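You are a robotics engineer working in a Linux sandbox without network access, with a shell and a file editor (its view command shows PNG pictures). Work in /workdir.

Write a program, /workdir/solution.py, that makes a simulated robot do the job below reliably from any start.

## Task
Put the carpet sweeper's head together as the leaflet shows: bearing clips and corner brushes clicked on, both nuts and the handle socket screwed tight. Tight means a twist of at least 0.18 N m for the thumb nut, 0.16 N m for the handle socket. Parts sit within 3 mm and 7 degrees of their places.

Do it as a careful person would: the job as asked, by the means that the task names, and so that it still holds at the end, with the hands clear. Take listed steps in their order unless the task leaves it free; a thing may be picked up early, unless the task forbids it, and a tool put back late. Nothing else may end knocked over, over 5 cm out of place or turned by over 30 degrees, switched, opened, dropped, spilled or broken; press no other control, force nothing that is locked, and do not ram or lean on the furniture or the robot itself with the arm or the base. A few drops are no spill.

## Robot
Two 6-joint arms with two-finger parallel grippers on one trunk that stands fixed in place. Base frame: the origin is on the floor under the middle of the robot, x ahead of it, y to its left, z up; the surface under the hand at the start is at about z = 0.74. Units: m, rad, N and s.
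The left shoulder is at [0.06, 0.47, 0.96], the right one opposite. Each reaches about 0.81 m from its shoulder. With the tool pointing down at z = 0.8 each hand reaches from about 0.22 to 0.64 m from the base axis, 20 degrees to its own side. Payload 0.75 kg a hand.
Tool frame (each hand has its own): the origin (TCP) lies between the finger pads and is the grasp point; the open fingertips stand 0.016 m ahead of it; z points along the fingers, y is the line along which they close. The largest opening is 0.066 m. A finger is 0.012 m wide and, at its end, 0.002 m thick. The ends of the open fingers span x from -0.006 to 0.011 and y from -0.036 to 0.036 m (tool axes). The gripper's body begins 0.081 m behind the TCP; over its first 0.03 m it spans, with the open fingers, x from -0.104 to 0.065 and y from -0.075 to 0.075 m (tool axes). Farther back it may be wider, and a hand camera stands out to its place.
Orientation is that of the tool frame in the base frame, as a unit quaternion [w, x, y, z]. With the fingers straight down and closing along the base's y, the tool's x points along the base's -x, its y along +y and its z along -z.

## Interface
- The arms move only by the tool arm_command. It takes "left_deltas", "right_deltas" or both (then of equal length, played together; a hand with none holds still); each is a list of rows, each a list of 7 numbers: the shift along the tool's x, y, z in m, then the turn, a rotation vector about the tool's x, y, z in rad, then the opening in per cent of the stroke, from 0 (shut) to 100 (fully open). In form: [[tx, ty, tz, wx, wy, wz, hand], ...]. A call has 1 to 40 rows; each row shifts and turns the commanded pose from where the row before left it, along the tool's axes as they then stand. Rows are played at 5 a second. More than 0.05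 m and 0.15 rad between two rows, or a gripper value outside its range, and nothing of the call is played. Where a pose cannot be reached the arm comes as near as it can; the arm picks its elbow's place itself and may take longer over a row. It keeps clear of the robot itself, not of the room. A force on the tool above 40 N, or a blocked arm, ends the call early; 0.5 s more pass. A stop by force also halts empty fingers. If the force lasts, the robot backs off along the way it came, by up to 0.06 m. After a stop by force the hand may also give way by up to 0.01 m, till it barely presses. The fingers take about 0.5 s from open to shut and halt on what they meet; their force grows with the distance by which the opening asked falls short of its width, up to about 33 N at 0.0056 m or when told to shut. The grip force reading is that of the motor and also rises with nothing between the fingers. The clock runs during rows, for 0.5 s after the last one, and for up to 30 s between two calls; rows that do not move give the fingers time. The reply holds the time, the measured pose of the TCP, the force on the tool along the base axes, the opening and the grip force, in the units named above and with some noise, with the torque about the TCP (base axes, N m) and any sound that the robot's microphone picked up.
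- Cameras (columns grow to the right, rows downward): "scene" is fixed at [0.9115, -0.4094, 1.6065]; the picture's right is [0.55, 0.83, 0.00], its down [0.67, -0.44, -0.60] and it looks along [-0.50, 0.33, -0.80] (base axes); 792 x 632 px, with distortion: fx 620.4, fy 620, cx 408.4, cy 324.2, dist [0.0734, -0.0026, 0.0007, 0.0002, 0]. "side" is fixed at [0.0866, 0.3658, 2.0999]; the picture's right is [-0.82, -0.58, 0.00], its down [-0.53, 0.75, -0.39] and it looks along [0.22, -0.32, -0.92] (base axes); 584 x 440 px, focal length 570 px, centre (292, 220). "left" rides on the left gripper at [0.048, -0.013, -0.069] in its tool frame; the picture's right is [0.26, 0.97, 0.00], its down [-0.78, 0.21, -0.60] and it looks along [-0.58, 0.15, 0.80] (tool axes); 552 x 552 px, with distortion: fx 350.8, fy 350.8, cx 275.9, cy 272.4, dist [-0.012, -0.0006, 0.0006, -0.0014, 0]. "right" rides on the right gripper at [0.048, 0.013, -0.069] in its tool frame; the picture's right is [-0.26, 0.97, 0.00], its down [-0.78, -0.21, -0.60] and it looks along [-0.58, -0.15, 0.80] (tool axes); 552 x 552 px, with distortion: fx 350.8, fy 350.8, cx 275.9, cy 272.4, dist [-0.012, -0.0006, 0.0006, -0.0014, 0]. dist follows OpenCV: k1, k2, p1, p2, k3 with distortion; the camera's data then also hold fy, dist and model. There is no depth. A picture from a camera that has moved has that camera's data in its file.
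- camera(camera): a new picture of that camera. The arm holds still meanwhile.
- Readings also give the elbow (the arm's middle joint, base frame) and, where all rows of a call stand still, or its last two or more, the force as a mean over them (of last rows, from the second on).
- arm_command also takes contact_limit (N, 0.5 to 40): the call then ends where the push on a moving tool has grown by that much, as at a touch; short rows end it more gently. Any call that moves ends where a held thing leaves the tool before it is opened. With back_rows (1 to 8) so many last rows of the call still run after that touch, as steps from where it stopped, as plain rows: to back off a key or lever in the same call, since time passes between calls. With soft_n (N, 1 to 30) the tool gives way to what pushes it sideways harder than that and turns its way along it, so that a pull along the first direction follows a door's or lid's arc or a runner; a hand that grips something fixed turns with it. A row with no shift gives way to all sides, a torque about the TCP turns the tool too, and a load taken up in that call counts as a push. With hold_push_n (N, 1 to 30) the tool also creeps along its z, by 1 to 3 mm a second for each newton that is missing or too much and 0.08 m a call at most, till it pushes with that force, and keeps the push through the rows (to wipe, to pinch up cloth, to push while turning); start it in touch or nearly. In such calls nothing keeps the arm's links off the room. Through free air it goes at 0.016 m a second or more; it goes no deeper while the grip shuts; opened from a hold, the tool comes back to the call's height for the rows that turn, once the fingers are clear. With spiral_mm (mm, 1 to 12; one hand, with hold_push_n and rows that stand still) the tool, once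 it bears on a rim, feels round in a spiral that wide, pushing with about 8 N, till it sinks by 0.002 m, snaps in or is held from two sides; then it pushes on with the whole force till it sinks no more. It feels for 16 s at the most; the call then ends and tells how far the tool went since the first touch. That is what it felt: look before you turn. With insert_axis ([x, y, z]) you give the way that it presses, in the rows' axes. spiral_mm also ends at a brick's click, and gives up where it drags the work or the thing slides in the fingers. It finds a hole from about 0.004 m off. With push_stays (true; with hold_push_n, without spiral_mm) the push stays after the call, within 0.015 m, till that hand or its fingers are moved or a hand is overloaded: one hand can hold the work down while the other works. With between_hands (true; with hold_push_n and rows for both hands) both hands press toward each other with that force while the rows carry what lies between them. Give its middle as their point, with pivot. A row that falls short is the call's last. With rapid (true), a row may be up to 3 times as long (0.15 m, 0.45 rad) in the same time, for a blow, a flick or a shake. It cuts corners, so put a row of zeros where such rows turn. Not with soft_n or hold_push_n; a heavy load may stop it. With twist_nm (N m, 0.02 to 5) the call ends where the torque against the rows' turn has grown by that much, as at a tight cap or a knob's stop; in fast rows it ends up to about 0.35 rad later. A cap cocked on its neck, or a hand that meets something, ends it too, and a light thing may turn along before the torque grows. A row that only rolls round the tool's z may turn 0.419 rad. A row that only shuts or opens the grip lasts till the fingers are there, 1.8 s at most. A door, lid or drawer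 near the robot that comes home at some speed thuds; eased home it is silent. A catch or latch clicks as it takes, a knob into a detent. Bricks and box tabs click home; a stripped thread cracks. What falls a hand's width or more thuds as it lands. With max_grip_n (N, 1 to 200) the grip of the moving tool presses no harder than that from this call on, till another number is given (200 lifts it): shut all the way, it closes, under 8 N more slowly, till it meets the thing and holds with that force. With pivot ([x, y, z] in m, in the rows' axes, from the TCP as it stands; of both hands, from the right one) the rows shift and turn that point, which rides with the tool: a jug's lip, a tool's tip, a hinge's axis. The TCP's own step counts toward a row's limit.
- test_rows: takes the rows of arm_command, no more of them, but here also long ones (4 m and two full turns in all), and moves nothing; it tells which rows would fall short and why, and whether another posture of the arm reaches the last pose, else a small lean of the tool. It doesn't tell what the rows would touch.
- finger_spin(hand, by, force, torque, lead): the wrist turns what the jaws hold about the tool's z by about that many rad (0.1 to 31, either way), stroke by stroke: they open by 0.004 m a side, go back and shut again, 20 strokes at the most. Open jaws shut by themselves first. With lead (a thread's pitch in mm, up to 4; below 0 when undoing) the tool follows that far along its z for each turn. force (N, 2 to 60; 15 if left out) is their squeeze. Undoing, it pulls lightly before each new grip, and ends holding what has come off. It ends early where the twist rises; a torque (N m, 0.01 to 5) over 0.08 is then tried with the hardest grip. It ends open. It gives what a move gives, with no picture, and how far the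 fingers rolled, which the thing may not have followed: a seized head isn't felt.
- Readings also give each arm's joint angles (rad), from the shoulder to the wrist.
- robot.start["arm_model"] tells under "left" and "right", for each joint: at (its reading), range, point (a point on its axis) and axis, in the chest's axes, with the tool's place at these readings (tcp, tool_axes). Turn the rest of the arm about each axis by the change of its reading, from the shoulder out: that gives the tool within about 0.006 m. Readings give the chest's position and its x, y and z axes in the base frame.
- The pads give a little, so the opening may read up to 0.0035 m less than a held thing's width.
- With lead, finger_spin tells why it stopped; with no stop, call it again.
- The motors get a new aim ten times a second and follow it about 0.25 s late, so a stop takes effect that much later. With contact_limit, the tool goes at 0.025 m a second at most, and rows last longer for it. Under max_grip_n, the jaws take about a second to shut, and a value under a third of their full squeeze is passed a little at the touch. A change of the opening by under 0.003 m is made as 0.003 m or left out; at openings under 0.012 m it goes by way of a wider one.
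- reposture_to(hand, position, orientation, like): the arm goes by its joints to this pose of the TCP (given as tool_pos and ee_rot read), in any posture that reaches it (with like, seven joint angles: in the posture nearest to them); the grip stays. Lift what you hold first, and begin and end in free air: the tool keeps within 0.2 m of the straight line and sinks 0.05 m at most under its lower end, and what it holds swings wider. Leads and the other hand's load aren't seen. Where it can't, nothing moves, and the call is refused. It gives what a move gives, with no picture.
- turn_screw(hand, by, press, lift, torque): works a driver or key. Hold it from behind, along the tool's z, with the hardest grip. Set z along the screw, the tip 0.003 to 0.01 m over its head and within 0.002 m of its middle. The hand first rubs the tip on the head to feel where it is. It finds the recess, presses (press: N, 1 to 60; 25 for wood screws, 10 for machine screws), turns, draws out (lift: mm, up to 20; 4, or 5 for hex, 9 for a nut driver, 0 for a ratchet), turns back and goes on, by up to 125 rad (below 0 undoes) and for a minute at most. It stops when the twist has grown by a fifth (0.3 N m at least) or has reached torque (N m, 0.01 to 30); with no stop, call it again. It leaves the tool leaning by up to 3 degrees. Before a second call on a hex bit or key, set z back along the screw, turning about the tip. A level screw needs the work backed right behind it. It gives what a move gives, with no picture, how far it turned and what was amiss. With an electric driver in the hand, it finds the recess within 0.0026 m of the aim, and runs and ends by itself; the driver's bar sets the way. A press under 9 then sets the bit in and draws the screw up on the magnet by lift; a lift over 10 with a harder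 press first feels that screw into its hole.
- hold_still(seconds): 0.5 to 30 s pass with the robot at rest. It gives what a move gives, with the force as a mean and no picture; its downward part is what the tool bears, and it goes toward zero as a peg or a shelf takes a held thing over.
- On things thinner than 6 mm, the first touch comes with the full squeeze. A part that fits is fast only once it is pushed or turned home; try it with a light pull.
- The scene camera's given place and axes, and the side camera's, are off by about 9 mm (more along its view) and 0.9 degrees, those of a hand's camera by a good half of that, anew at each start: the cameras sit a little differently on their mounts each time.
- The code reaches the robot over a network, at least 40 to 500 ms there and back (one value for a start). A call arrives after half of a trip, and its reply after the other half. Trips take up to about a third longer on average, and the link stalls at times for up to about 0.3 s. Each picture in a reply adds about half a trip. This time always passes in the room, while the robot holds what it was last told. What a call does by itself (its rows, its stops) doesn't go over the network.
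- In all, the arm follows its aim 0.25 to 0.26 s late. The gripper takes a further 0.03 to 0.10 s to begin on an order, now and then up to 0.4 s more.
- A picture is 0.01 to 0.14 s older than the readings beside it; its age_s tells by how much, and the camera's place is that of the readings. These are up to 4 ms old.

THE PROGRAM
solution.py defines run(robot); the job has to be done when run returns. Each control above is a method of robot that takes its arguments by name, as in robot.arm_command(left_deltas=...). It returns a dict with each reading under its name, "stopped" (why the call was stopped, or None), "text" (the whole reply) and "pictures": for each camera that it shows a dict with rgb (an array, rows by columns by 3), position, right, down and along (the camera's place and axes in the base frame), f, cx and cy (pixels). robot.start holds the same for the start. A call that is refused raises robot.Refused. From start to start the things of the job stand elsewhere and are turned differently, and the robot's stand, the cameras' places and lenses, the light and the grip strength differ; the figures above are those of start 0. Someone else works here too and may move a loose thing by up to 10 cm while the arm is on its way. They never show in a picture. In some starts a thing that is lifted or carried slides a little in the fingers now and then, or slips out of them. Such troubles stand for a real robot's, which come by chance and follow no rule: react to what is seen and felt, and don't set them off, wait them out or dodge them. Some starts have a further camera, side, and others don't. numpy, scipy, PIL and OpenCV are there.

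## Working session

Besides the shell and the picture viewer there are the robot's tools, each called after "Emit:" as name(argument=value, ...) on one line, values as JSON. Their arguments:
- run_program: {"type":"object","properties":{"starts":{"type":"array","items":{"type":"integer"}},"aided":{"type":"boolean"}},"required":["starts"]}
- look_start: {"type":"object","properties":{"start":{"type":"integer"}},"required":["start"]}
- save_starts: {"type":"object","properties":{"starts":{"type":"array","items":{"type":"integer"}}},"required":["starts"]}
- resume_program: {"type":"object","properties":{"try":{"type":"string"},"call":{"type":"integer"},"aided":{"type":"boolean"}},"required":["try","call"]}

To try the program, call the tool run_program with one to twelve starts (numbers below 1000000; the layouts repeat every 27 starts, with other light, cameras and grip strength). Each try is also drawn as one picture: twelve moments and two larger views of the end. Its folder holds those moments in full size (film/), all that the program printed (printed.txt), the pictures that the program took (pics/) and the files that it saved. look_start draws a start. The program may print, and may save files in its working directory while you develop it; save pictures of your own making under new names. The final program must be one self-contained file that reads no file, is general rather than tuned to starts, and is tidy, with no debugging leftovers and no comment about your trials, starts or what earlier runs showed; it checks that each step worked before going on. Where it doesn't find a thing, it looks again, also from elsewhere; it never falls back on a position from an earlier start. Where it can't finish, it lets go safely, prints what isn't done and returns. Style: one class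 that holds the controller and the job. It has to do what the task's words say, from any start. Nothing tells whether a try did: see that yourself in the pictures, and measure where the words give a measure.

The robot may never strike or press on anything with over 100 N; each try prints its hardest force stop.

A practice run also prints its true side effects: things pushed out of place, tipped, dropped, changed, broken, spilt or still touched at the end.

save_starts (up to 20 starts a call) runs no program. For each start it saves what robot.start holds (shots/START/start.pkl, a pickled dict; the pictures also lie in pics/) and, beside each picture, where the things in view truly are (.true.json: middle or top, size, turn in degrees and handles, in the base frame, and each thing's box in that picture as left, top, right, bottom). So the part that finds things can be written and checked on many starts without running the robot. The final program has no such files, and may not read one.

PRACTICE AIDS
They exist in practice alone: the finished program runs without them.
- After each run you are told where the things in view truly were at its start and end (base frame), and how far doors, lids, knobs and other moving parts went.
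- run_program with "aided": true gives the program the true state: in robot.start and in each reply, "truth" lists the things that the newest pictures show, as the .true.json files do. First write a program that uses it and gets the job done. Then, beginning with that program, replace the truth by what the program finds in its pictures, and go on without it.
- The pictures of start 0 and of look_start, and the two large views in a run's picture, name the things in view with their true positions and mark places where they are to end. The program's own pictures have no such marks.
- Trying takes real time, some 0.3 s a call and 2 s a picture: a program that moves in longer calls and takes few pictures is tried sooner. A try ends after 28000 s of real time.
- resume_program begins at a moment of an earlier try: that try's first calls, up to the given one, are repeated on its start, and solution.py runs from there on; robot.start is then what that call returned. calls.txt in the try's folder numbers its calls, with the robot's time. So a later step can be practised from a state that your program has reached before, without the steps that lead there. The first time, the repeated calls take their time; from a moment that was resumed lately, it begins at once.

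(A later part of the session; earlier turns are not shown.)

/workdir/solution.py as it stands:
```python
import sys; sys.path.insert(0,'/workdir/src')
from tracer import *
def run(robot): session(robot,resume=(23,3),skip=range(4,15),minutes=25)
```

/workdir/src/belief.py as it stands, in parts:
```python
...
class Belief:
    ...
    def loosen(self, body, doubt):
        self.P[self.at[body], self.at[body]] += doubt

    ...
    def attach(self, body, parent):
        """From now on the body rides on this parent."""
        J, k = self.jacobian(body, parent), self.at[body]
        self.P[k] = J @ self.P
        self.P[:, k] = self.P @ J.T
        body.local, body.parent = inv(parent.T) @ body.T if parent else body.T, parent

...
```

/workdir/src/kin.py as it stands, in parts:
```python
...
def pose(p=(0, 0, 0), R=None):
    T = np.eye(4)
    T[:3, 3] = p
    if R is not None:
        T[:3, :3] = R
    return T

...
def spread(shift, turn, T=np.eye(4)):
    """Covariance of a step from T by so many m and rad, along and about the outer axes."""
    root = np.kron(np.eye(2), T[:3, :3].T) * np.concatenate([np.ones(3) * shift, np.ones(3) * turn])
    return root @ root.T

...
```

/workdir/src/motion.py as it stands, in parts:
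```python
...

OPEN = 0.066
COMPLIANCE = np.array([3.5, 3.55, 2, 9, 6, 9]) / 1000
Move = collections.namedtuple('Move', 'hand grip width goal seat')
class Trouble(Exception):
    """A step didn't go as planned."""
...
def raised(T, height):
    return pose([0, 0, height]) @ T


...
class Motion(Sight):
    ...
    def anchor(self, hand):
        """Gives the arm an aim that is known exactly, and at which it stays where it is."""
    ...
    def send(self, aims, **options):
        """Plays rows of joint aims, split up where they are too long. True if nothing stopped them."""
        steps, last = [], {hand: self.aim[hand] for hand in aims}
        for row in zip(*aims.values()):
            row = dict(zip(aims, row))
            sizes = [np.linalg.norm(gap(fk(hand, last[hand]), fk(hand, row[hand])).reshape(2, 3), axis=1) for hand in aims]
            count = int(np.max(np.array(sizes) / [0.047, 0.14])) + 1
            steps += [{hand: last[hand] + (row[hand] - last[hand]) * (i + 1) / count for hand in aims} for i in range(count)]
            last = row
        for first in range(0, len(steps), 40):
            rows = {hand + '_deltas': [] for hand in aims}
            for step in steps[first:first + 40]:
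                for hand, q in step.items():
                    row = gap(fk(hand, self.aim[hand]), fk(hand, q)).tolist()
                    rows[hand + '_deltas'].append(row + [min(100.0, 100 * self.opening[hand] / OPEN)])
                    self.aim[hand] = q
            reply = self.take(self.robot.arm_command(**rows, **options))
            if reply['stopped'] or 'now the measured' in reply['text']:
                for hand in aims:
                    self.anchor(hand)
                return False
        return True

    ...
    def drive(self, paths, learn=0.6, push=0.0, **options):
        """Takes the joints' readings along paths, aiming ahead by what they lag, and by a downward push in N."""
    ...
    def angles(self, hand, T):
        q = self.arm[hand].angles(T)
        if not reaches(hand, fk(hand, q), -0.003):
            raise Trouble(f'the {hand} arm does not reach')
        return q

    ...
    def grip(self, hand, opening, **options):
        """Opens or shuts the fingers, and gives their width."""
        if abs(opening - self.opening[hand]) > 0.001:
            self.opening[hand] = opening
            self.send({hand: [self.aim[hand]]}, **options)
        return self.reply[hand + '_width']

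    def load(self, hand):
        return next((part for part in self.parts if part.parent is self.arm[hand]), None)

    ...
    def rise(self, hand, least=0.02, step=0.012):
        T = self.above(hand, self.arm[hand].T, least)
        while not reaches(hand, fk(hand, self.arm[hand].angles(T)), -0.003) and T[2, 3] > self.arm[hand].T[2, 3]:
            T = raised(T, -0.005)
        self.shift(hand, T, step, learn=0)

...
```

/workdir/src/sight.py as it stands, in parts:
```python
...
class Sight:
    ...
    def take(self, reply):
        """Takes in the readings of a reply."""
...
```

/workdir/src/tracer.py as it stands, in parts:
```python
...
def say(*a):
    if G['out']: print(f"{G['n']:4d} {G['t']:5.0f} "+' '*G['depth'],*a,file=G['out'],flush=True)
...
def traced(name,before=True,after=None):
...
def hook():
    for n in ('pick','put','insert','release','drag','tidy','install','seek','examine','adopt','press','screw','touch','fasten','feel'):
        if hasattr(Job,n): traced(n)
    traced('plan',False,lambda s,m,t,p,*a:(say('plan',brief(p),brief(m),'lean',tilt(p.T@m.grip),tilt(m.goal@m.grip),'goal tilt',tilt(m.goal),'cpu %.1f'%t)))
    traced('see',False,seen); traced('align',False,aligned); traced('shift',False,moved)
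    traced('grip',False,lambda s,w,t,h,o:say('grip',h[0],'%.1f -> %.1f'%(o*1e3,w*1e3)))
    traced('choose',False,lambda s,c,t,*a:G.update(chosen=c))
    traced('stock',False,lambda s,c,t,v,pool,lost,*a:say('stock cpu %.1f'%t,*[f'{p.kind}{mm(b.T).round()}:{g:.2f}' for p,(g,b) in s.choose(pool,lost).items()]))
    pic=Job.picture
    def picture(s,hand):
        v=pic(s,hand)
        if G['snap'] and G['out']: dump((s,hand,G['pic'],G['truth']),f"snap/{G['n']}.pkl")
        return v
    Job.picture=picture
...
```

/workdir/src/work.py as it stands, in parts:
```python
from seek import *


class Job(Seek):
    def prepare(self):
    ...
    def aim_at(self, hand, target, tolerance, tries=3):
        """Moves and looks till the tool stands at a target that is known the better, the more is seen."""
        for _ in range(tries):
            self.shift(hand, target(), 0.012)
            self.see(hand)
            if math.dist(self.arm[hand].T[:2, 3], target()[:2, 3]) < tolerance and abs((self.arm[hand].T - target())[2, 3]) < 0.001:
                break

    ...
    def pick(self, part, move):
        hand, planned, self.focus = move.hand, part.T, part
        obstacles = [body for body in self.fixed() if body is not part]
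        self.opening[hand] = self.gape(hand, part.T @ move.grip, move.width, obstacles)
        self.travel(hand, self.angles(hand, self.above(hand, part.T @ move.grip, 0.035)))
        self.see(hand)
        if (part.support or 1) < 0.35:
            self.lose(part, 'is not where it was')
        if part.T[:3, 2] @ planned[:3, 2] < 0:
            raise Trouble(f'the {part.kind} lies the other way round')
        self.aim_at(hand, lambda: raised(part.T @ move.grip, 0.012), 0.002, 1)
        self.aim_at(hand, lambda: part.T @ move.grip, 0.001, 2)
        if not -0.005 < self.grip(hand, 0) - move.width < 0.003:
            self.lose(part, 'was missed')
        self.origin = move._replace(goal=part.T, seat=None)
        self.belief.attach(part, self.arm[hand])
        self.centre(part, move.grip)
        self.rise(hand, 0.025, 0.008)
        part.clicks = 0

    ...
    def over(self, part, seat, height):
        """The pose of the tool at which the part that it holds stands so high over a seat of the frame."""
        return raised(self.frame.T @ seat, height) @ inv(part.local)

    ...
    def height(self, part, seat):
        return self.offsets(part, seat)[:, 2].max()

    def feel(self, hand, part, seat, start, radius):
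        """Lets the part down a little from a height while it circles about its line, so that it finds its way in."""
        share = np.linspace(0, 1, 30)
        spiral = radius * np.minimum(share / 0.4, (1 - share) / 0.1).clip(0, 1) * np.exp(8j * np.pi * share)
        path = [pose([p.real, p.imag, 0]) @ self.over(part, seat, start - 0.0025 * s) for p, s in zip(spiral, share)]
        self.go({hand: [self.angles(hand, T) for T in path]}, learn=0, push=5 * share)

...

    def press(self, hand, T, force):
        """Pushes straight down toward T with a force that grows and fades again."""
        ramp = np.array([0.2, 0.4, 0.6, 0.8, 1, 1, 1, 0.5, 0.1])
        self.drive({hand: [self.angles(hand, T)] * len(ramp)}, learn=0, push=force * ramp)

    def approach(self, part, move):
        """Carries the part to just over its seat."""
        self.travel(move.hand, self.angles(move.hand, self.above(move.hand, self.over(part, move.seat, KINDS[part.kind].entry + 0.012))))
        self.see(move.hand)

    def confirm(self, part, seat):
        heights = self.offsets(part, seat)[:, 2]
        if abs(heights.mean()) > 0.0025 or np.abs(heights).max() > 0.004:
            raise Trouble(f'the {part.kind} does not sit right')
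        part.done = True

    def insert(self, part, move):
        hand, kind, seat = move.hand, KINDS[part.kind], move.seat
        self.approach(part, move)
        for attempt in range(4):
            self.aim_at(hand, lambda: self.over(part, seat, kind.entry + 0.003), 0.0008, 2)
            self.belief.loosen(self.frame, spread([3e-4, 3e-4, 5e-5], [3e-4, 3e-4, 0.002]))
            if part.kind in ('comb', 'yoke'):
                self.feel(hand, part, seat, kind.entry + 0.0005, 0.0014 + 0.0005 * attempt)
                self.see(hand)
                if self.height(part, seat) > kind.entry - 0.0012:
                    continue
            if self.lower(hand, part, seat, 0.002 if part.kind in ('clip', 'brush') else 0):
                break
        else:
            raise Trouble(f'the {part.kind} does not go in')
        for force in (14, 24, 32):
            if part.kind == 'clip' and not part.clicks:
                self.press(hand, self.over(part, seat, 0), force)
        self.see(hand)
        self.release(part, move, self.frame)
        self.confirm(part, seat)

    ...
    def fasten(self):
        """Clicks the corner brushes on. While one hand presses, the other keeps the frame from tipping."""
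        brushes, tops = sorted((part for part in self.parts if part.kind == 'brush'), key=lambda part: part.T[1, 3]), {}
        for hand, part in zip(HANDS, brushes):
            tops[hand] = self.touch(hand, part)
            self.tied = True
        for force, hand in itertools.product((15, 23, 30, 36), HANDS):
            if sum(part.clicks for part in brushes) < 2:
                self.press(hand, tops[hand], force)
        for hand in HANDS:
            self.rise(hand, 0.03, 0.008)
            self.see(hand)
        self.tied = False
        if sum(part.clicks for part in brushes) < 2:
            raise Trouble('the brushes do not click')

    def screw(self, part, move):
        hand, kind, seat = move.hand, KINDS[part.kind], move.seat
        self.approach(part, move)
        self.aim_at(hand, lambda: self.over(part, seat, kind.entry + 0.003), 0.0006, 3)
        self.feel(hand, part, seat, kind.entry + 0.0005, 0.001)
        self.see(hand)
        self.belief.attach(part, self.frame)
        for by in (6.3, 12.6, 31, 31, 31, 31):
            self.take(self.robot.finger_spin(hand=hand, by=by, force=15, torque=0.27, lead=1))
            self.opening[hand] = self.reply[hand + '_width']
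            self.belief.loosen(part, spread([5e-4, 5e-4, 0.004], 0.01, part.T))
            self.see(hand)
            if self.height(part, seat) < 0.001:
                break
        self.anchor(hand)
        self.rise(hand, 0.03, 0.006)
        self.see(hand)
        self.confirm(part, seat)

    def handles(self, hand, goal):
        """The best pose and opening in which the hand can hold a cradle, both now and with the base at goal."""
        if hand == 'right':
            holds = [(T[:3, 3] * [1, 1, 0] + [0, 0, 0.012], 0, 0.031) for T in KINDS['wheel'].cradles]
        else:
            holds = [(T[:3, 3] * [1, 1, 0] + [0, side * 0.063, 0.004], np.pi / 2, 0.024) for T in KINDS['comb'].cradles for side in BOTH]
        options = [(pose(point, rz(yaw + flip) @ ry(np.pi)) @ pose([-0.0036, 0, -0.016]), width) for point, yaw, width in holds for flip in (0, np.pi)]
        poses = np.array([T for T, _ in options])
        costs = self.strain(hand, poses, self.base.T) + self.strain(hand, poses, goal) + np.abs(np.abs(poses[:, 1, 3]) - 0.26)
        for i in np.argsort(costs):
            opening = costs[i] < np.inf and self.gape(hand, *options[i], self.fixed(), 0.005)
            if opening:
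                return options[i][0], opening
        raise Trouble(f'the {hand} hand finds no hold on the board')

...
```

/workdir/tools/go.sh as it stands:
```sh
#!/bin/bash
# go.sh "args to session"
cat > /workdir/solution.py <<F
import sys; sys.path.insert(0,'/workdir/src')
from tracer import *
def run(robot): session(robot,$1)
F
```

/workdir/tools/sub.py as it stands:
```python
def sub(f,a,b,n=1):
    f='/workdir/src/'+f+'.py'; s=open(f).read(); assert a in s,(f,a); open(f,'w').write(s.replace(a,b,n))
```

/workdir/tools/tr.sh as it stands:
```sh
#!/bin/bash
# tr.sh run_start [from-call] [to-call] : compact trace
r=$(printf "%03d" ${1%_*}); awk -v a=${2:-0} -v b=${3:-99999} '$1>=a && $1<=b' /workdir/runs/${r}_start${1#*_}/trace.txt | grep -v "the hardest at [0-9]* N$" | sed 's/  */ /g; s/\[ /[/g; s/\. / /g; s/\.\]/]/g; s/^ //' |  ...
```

View /workdir/v/a.png

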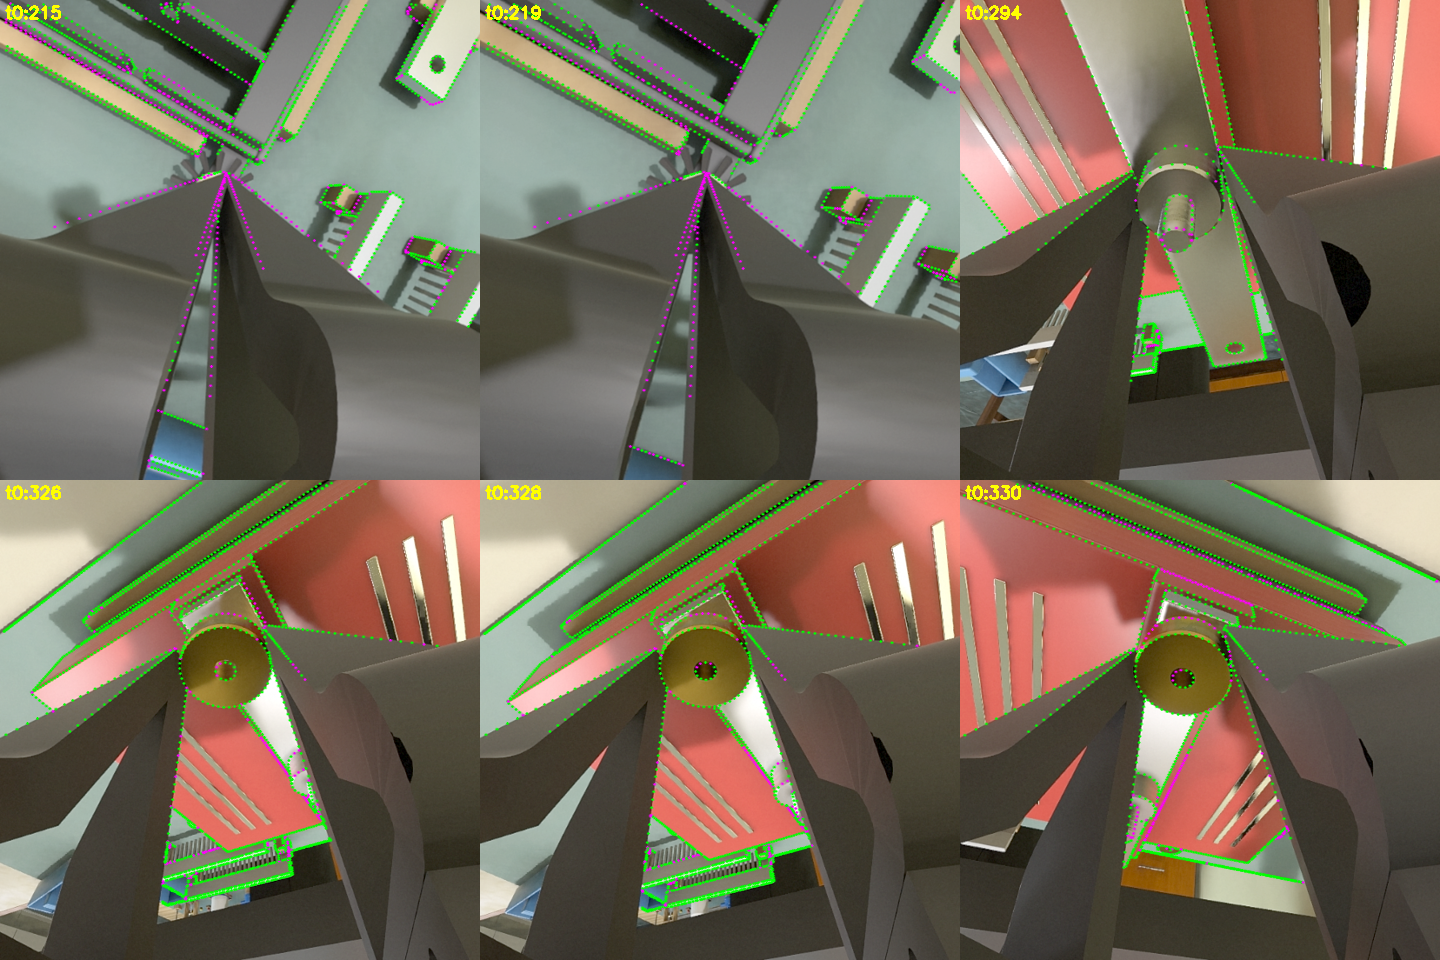

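```bash
cd /workdir; cat > /tmp/e.py <<'E'
from sub import sub
sub('motion',"""            count = int(np.max(np.array(sizes) / [0.047, 0.14])) + 1
""","""            rolls = all(np.array_equal(row[hand][:5], last[hand][:5]) for hand in aims)
            count = int(np.max(np.array(sizes) / [0.047, 0.41 if rolls else 0.14])) + 1
""")
sub('motion',"row = gap(fk(hand, self.aim[hand]), fk(hand, q)).tolist()","row = gap(fk(hand, self.aim[hand]), fk(hand, q)).round(12).tolist()")
sub('motion',"""    def load(self, hand):""",'''    def roll(self, hand, angle):
        """Turns the last joint alone to an angle."""
        self.goal[hand] = np.append(self.goal[hand][:5], angle)
        self.send({hand: [np.append(self.aim[hand][:5], angle)]})

    def load(self, hand):''')
sub('motion',"OPEN = 0.066\n","OPEN, WOUND = 0.066, -2.65\n")
s=open('/workdir/src/work.py').read()
a=s.index("    def press("); b=s.index("    def approach(")
s=s[:a]+'''    def press(self, hand, T, force):
        """Pushes straight down at T with a force that grows and fades again; gives the force that was felt."""
        q = self.angles(hand, T)
        free = self.drive({hand: [q] * 7}, learn=0, push=force * np.minimum(np.arange(1, 8) / 5, 1))
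        felt = self.reply[hand + '_force'][2] if free else np.inf
        self.drive({hand: [q] * 3}, learn=0, push=[0.6 * force * free, 0.3 * force * free, 2])
        return felt

    def click(self, poses, parts):
        """Presses harder and harder with each hand in turn, till each of the parts has clicked."""
        felt = dict.fromkeys(poses, 0)
        for force, hand in itertools.product((16, 24, 31, 37, 43, 49), poses):
            if sum(part.clicks for part in parts) < len(parts) and felt[hand] < 34:
                felt[hand] = self.press(hand, poses[hand], force)
        return sum(part.clicks for part in parts) >= len(parts)

'''+s[b:]
s=s.replace("""        for force in (14, 24, 32):
            if part.kind == 'clip' and not part.clicks:
                self.press(hand, self.over(part, seat, 0), force)
""","""        if part.kind == 'clip' and not self.click({hand: self.over(part, seat, 0)}, [part]):
            raise Trouble('the clip does not click')
""")
s=s.replace("""        for force, hand in itertools.product((15, 23, 30, 36), HANDS):
            if sum(part.clicks for part in brushes) < 2:
                self.press(hand, tops[hand], force)
""","""        fast = self.click(tops, brushes)
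""").replace("""        if sum(part.clicks for part in brushes) < 2:
            raise Trouble('the brushes""","""        if not fast:
            raise Trouble('the brushes""")
a=s.index("    def screw("); b=s.index("    def handles(")
s=s[:a]+'''    def stroke(self, hand, part):
        """Turns what the fingers hold clockwise, as far as the wrist goes; False if it resists."""
        centre = pose(part.T[:3, 3])
        path = [raised(centre @ pose(R=rz(-turn)) @ inv(centre) @ self.arm[hand].T, -PITCH * turn / (2 * np.pi))
                for turn in np.linspace(0, -2 * WOUND, 41)[1:]]
        return self.drive({hand: [self.angles(hand, T) for T in path]}, learn=0, push=3, twist_nm=0.14)

    def regrip(self, part, move):
        """Lets go of a part on its thread, winds the wrist back and comes to it again."""
        self.grip(move.hand, move.width + 0.012)
        self.roll(move.hand, WOUND)
        self.belief.loosen(part, spread([3e-4, 3e-4, 0.0015], 0.005, part.T))
        self.see(move.hand)
        self.aim_at(move.hand, lambda: pose(part.T[:3, 3], (self.frame.T @ move.seat)[:3, :3]) @ move.grip, 0.001, 2)

    def screw(self, part, move):
        hand, kind = move.hand, KINDS[part.kind]
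        seat = move.seat @ pose(R=rz(self.angles(hand, self.over(part, move.seat, 0))[5] - WOUND))
        move = move._replace(seat=seat)
        self.approach(part, move)
        for attempt in range(4):
            self.aim_at(hand, lambda: self.over(part, seat, kind.entry + 0.003), 0.0008, 2)
            self.feel(hand, part, seat, kind.entry + 0.0005, 0.001 + 0.0006 * attempt)
            self.see(hand)
            if self.height(part, seat) < kind.entry - 0.0015:
                break
        else:
            raise Trouble(f'the {part.kind} does not find its stud')
        self.belief.attach(part, self.frame)
        for _ in range(16):
            free = self.stroke(hand, part)
            self.regrip(part, move)
            if not free or self.height(part, seat) < -0.001:
                break
            self.grip(hand, 0, max_grip_n=12)
        for _ in range(3):
            reply = self.take(self.robot.finger_spin(hand=hand, by=6, force=15, torque=0.27, lead=1000 * PITCH))
            self.opening[hand] = reply[hand + '_width']
            self.anchor(hand)
            self.regrip(part, move)
            if reply['stopped']:
                break
        self.rise(hand, 0.03, 0.006)
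        self.see(hand)
        self.confirm(part, seat)

'''+s[b:]
s=s.replace("from seek import *\n","from seek import *\n\nPITCH = 0.001\n")
s=s.replace("if not -0.005 < self.grip(hand, 0) - move.width < 0.003:","if not -0.005 < self.grip(hand, 0, max_grip_n=200) - move.width < 0.003:")
s=s.replace("            self.grip(hand, 0)\n            self.tied = True","            self.grip(hand, 0, max_grip_n=200)\n            self.tied = True")
open('/workdir/src/work.py','w').write(s)
sub('tracer',"traced('grip',False,","traced('press',False,lambda s,f,t,h,T,F:say('pressed',h[0],F,'felt %.0f'%f)); traced('stroke',False,lambda s,f,t,h,p:say('stroke',f,s.reply[h+'_force'],s.reply[h+'_moment'],'q6 %.2f'%s.arm[h].q[5],'w',s.reply[h+'_width'],s.reply[h+'_gripper_force']))\n    traced('grip',False,")
sub('tracer',"'adopt','press','screw'","'adopt','screw'")
E
PYTHONPATH=tools python /tmp/e.py; tools/go.sh "resume=(25,19),minutes=25,setbacks=1"; python -c "
import sys; sys.path.insert(0,'src'); import tracer"
```

```text
(no output)
```

Emit:
resume_program(try="025_start0", call=306, aided=true)

```text
start 0: the program ran to its end; ended at 568 s after 22 calls; force stops 0; side effects: none; picture: runs/026_start0/film.png
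truly, at the start (base frame, m): brush roller middle [0.62, -0.335, 0.773], turned 0.0 degrees; sweeper wheel middle [0.529, -0.245, 0.773], turned 0.0 degrees; sweeper wheel middle [0.529, -0.303, 0.773], turned 0.0 degrees; fluff pan middle [0.422, 0.353, 0.771], turned -74.0 degrees; brush comb middle [0.415, 0.135, 0.771], turned -90.0 degrees; sweeper wheel middle [0.529, -0.361, 0.773], turned 0.0 degrees; sweeper wheel middle [0.529, -0.419, 0.773], turned 0.0 degrees; fluff pan middle [0.352, 0.315, 0.771], turned -90.0 degrees; brush comb middle [0.355, 0.135, 0.771], turned -90.0 degrees; sweeper hood middle [0.57, 0.275, 0.772], turned -90.0 degrees; handle yoke middle [0.415, -0.085, 0.775], turned 0.0 degrees; bearing clip middle [0.4, -0.324, 0.752], turned -68.0 degrees; corner brush middle [0.381, -0.243, 0.759], turned -104.0 degrees; thumb nut middle [0.314, 0.085, 0.752], turned 154.0 degrees; bearing clip middle [0.453, -0.189, 0.752], turned 113.0 degrees; corner brush middle [0.392, -0.46, 0.759], turned 90.0 degrees
truly, at the end (base frame, m): brush roller middle [0.523, -0.514, 0.773], turned -2.0 degrees; sweeper wheel middle [0.435, -0.422, 0.773], turned -2.0 degrees; sweeper wheel middle [0.434, -0.48, 0.773], turned -2.0 degrees; fluff pan middle [0.344, 0.178, 0.771], turned -76.0 degrees; brush comb middle [0.331, -0.039, 0.771], turned -92.0 degrees; sweeper wheel middle [0.432, -0.538, 0.773], turned -2.0 degrees; sweeper wheel middle [0.431, -0.596, 0.773], turned -2.0 degrees; fluff pan middle [0.317, 0.063, 0.771], turned -2.0 degrees; brush comb middle [0.271, -0.038, 0.771], turned -92.0 degrees; sweeper hood middle [0.472, -0.204, 0.799], turned 88.0 degrees; handle yoke middle [0.47, -0.205, 0.841], turned 88.0 degrees;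 bearing clip middle [0.304, -0.498, 0.752], turned -71.0 degrees; corner brush middle [0.395, -0.075, 0.774], turned -151.0 degrees; thumb nut middle [0.276, -0.263, 0.755], turned -110.0 degrees; bearing clip middle [0.36, -0.364, 0.752], turned 113.0 degrees; corner brush middle [0.388, -0.329, 0.774], turned 28.0 degrees
```

```bash
cd /workdir; W=260 tools/tr.sh 26_0 | grep -vE " (shift|grip|pick|install|release|seek) " | sed 's/ b0\.[0-9]* / /' | head -70
```

```text
306 0 plan nut@[31 -170 7]t0 r>[80 -1 91]SEAT lean 0 0 goal tilt 0 cpu 0.6
309 529 see r f0.00 nut s0.76 [30.6 -170 7.3] t0
311 531 see r f0.00 nut s0.76 [30.4 -169.9 7.4] t0
313 532 see r f0.00 nut s0.73 [30.5 -169.9 7.3] t0
315 536 screw nut@[32 -168 34]t1 r>[80 -1 91]SEAT
318 544 see r f0.77 nut s0.67 err [-1.3 -0.4 24.2] [-0.4 -2 2.9] in hand [-0.3 0.1 10.6]
320 545 see r f0.71 nut s0.67 err [-1.3 0 14 ] [-0.3 0 2.6] in hand [-0.3 0.2 10.6]
322 547 see r f0.62 nut s0.67 err [-0.3 0.2 14.2] [-0.4 -0 2.7] in hand [-0.3 0.2 10.5]
322 547 feel right nut@[79 -1 105]t0 [80 0 91] 0.0126 0.0010
324 554 see r f0.38 nut s0.65 err [0.4 -0.4 7.2] [-0.1 -0.5 2.7] in hand [-0.3 0.2 10.6]
326 567 stroke True [-10.0, -5.6, 2.0] [0.05, -0.22, 0.02] q6 2.65 w 0.0257 33.0
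327 568 ile "/workdir/src/work.py", line 201, in regrip | self.roll(move.hand, WOUND) | File "/workdir/src/motion.py", line 126, in roll | self.send({hand: [np.append(self.aim[hand][:5], angle)]}) | File "/workdir/src/motion.py", line 68, in send | reply = sel
```

```bash
cd /workdir; tail -c 1800 runs/026_start0/trace.txt; wc -l src/*.py
```

```text
 
 311   531    see r b0.77 f0.00 nut s0.76 [  30.4 -169.9    7.4] t0
 312   532    shift r miss [-0.5  0.5 -0.8] F [3. 1. 3.] w42.1 
 313   532    see r b0.82 f0.00 nut s0.73 [  30.5 -169.9    7.3] t0
 314   534    grip r 0.0 -> 25.7
 315   536    shift r miss [1.5 0.9 2.1] F [ 2.  1. -6.] w25.7 
 315   536   screw nut@[  32. -168.   34.]t1 r>[80. -1. 91.]SEAT
 318   544    see r b0.79 f0.77 nut s0.67 err [-1.3 -0.4 24.2] [-0.4 -2.   2.9] in hand [-0.3  0.1 10.6]
 319   545    shift r miss [-1.1  0.4 -1.1] F [-17.  -8.  -2.] w25.7 [-1.1  0.4 14. ] [-0.2  0.1  2.6]
 320   545    see r b0.80 f0.71 nut s0.67 err [-1.3  0.  14. ] [-0.3  0.   2.6] in hand [-0.3  0.2 10.6]
 321   547    shift r miss [-0.3  0.2 -0.9] F [-17.  -8.  -2.] w25.7 [-0.4  0.2 14.2] [-0.3  0.   2.7]
 322   547    see r b0.80 f0.62 nut s0.67 err [-0.3  0.2 14.2] [-0.4 -0.   2.7] in hand [-0.3  0.2 10.5]
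 322   547    feel right nut@[ 79.  -1. 105.]t0 [80.  0. 91.] 0.0126 0.0010
 324   554    see r b0.79 f0.38 nut s0.65 err [ 0.4 -0.4  7.2] [-0.1 -0.5  2.7] in hand [-0.3  0.2 10.6]
 326   567    stroke True [-10.0, -5.6, 2.0] [0.05, -0.22, 0.02] q6 2.65 w 0.0257 33.0
 327   568    grip r 38.0 -> 37.7
    93 src/belief.py
   125 src/detect.py
    71 src/dev.py
     9 src/devlog.py
   136 src/kin.py
   161 src/models.py
   223 src/motion.py
   121 src/plan.py
    71 src/seek.py
   133 src/shapes.py
   191 src/sight.py
   106 src/tracer.py
   179 src/vision.py
   355 src/work.py
  1974 total
```

```bash
cd /workdir; cat src/motion.py
```

```text
import collections
import contextlib
from sight import *

OPEN, WOUND = 0.066, -2.65
COMPLIANCE = np.array([3.5, 3.55, 2, 9, 6, 9]) / 1000
Move = collections.namedtuple('Move', 'hand grip width goal seat')


class Trouble(Exception):
    """A step didn't go as planned."""


def lag(hand, q, way):
    """How far ahead of its reading each soft joint has to be aimed while it turns the given way."""
    load = loads(hand, q)
    friction = np.array([2, 8, 5.5, 2, 2, 2.8]) + np.abs(load) * [0, 1.9, 0, 5, 7, 0]
    return (way * friction - load * [0, 3.55, 2, 9, 6, 0]) / 1000


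def between(A, B, share):
    return pose(A[:3, 3] + share * (B[:3, 3] - A[:3, 3]), A[:3, :3] @ rot(share * gap(A, B)[3:]))


def raised(T, height):
    return pose([0, 0, height]) @ T


def eased(count):
    """Shares of a way, row by row, that begin and end gently."""
    speed = np.minimum(np.minimum(np.arange(1, count + 1) / 2, (np.arange(count, 0, -1) / 3.5) ** 1.5), 1)
    return np.cumsum(speed) / speed.sum()


class Motion(Sight):
    def __init__(self, robot):
        super().__init__(robot)
        self.aim, self.goal, self.way, self.trim = {}, {}, {}, {}
        self.tied = False
        self.opening = {hand: self.reply[hand + '_width'] for hand in HANDS}

    def anchor(self, hand):
        """Gives the arm an aim that is known exactly, and at which it stays where it is."""
        q = self.arm[hand].q
        aim = q + lag(hand, q, 0)
        T = fk(hand, aim)
        turn = np.roll(Rotation.from_matrix(T[:3, :3]).as_quat(), 1)
        self.take(self.robot.reposture_to(hand=hand, position=T[:3, 3].tolist(), orientation=turn.tolist()))
        self.aim[hand], self.goal[hand], self.way[hand], self.trim[hand] = aim, q, np.zeros(6), np.zeros(6)

    def send(self, aims, **options):
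        """Plays rows of joint aims, split up where they are too long. True if nothing stopped them."""
        steps, last = [], {hand: self.aim[hand] for hand in aims}
        for row in zip(*aims.values()):
            row = dict(zip(aims, row))
            sizes = [np.linalg.norm(gap(fk(hand, last[hand]), fk(hand, row[hand])).reshape(2, 3), axis=1) for hand in aims]
            rolls = all(np.array_equal(row[hand][:5], last[hand][:5]) for hand in aims)
            count = int(np.max(np.array(sizes) / [0.047, 0.41 if rolls else 0.14])) + 1
            steps += [{hand: last[hand] + (row[hand] - last[hand]) * (i + 1) / count for hand in aims} for i in range(count)]
            last = row
        for first in range(0, len(steps), 40):
            rows = {hand + '_deltas': [] for hand in aims}
            for step in steps[first:first + 40]:
                for hand, q in step.items():
                    row = gap(fk(hand, self.aim[hand]), fk(hand, q)).round(12).tolist()
                    rows[hand + '_deltas'].append(row + [min(100.0, 100 * self.opening[hand] / OPEN)])
                    self.aim[hand] = q
            reply = self.take(self.robot.arm_command(**rows, **options))
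            if reply['stopped'] or 'now the measured' in reply['text']:
                for hand in aims:
                    self.anchor(hand)
                return False
        return True

    def standing(self, hand):
        """The joint readings, but for the small wobble of the tool about its point."""
        return ik(hand, pose(self.measured(hand)[:3, 3], fk(hand, self.goal[hand])[:3, :3]))

    def drive(self, paths, learn=0.6, push=0.0, **options):
        """Takes the joints' readings along paths, aiming ahead by what they lag, and by a downward push in N."""
        aims = {}
        for hand, path in paths.items():
            q, aims[hand] = self.standing(hand), []
            for goal, force in zip(path, np.broadcast_to(push, len(path))):
                self.trim[hand] *= math.exp(-np.linalg.norm(goal - q) / 0.3)
                self.way[hand] += (np.sign(goal - q) - self.way[hand]) * (1 - np.exp(-np.abs(goal - q) / 0.001))
                aims[hand].append(goal + lag(hand, goal, self.way[hand]) + self.trim[hand] - force * COMPLIANCE * jacobian(hand, goal)[2])
                q = self.goal[hand] = goal
        if not self.send(aims, **options):
            return False
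        for hand, path in paths.items():
            self.trim[hand] += learn * np.clip(path[-1] - self.standing(hand), -0.01, 0.01)
        return True

    def angles(self, hand, T):
        q = self.arm[hand].angles(T)
        if not reaches(hand, fk(hand, q), -0.003):
            raise Trouble(f'the {hand} arm does not reach')
        return q

    def line(self, hand, T, step=0.02):
        """Joint path along a straight line to T."""
        start, end = fk(hand, self.standing(hand)), fk(hand, self.angles(hand, T))
        size = np.linalg.norm(gap(start, end).reshape(2, 3), axis=1) / [step, 6 * step]
        count = int(size.max() + min(2.5, 1.5 * size.max())) + 1
        return [ik(hand, between(start, end, share)) for share in eased(count)]

    def go(self, paths, **options):
        """Drives along paths that ought to be free."""
        if not self.drive(paths, **options):
            raise Trouble(self.reply['stopped'] or 'an arm fell short')

    def shift(self, hand, T, step=0.02, **options):
        self.go({hand: self.line(hand, T, step)}, **options)

    def grip(self, hand, opening, **options):
        """Opens or shuts the fingers, and gives their width."""
        if abs(opening - self.opening[hand]) > 0.001:
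            self.opening[hand] = opening
            self.send({hand: [self.aim[hand]]}, **options)
        return self.reply[hand + '_width']

    def roll(self, hand, angle):
        """Turns the last joint alone to an angle."""
        self.goal[hand] = np.append(self.goal[hand][:5], angle)
        self.send({hand: [np.append(self.aim[hand][:5], angle)]})

    def load(self, hand):
        return next((part for part in self.parts if part.parent is self.arm[hand]), None)

    def clearance(self, hand, T, opening, obstacles, most=0.02, load=None):
        """How near to the obstacles the hand and its load would be at T; without an opening, all but the fingers."""
        moving = [Body('', T @ pose([0, side * opening / 2, 0]), shape=SHAPES[side]) for side in BOTH if opening is not None]
        moving += [Body('', T @ body.local, shape=body.shape) for body in (self.palm[hand], load) if body]
        return min(a.apart(b, most) for a in moving for b in obstacles)

    def around(self, hand):
        """All that the hand could run into."""
        return [body for body in self.bodies() if body.parent is not self.arm[hand]]

    def fixed(self):
        """All that doesn't move with the hands."""
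        return [body for body in self.bodies() if body.parent not in self.arm.values()]

    def width(self, hand):
        return max(self.opening[hand], self.reply[hand + '_width'])

    def above(self, hand, T, least=0.0):
        """The lowest pose over T at which the hand and its load are clear of everything."""
        for height in np.arange(least, 0.12, 0.005):
            if self.clearance(hand, raised(T, height), self.width(hand), self.fixed(), 0.01, self.load(hand)) >= 0.01:
                return raised(T, height)
        return raised(T, 0.05)

    def rise(self, hand, least=0.02, step=0.012):
        T = self.above(hand, self.arm[hand].T, least)
        while not reaches(hand, fk(hand, self.arm[hand].angles(T)), -0.003) and T[2, 3] > self.arm[hand].T[2, 3]:
            T = raised(T, -0.005)
        self.shift(hand, T, step, learn=0)

    def route(self, hand, goal):
        """A joint path to the goal that goes up, across and down, as low as is safe."""
        arm, start, load = self.arm[hand], self.standing(hand), self.load(hand)
        obstacles, mat = self.around(hand), inv(self.base.T)[2, 3]

        def over(q, height, inward):
            T = fk(hand, q)
            T = raised(T, max(0, mat + height - T[2, 3]))
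            T[:2, 3] += inward * (SHOULDER[hand][:2] * [6, 0.55] - T[:2, 3])
            wrist = T[:3, 3] - HAND * T[:3, 2] - SHOULDER[hand]
            T[:2, 3] -= unit(wrist[:2]) * max(0, math.hypot(*wrist[:2]) - math.sqrt(max(0.595 ** 2 - wrist[2] ** 2, 0)))
            return ik(hand, T)

        def room(q):
            return self.clearance(hand, self.base.T @ fk(hand, arm.bent(q)), self.width(hand), obstacles, load=load)

        near = min(room(start), room(goal), 0.02) - 0.003
        for spare, inward, height in itertools.product((0.02, 0.004), (0, 0.3, 0.8), (0, 0.08, 0.11, 0.14, 0.18, 0.23, 0.29)):
            corners = start, over(start, height, 0), over(start, height, inward), over(goal, height, inward), over(goal, height, 0), goal
            if np.isnan(corners).any():
                continue
            path = np.vstack([np.linspace(a, b, int(np.abs(b - a).max() / 0.03) + 2)[1:] for a, b in zip(corners, corners[1:])])
            path = np.vstack([start, path])
            poses = [fk(hand, q) for q in path]
            sizes = np.array([np.linalg.norm(gap(a, b).reshape(2, 3), axis=1) for a, b in zip(poses, poses[1:])])
            time = np.concatenate([[0], np.cumsum((sizes / [0.036, 0.125]).max(1) + 1e-6)])
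            path = np.column_stack([np.interp(eased(int(time[-1]) + 3) * time[-1], time, joint) for joint in path.T])
            ends = np.array([min(math.dist(fk(hand, q)[:2, 3], T[:2, 3]) for T in (poses[0], poses[-1])) for q in path])
            if all(room(path[i]) >= min(near + 0.5 * ends[i], spare) for i in self.rng.permutation(len(path))):
                return path
        raise Trouble(f'no free way for the {hand} arm')

    def travel(self, hand, goal):
        """Moves through free air to joint readings, with the other arm out of the way."""
        other = HANDS[hand == 'right']
        if abs(self.measured(other)[1, 3] - fk(hand, goal)[1, 3]) < 0.4 and not self.tied:
            self.park(other)
        self.go({hand: self.route(hand, goal)})
        self.anchor(hand)

    def park(self, hand):
        side = 1 if hand == 'left' else -1
        goal = ik(hand, pose([0.36, side * 0.47, 0.99], ry(np.pi)))
        if np.abs(goal - self.arm[hand].q).max() > 0.1:
            self.go({hand: self.route(hand, goal)})

    def viewpoint(self, hand, point, distance, along):
        """Joint readings from which the hand's camera sees a point from about this far along this line, after their cost."""
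        count, arm = 3000, self.arm[hand]
        line = unit(along + self.rng.normal(size=(count, 3)) * self.rng.choice([0.03, 0.15, 0.4], (count, 1)))
        far = distance * np.exp(np.abs(self.rng.normal(size=count)) * self.rng.choice([-0.08, 0.15, 0.4], count))
        across = unit(np.cross(line, self.rng.normal(size=(count, 3))))
        T = np.tile(np.eye(4), (count, 1, 1))
        T[:, :3, :3], T[:, :3, 3] = np.stack([across, np.cross(line, across), line], -1) @ rx(-0.2), point - line * far[:, None]
        T = T @ inv(self.lens[hand].local)
        read = inv(self.base.T) @ T
        cost = 6 * (1 - line @ along) + 3 * np.log(far / distance) ** 2 + 0.2 * (1 + T[:, 2, 2])
        cost += 0.06 * np.linalg.norm(ik(hand, read) - arm.q, axis=1)
        cost[~reaches(hand, read, 0.014) | (T[:, 2, 2] > -0.35) | ((read[:, 0, 3] < 0.26) & (read[:, 2, 3] < 0.93))] = np.inf
        for i in np.argsort(cost)[:300]:
            if cost[i] < np.inf and self.clearance(hand, T[i], OPEN, self.fixed(), 0.03) >= 0.03:
                return cost[i], hand, arm.angles(T[i])
        return np.inf, hand, None
```

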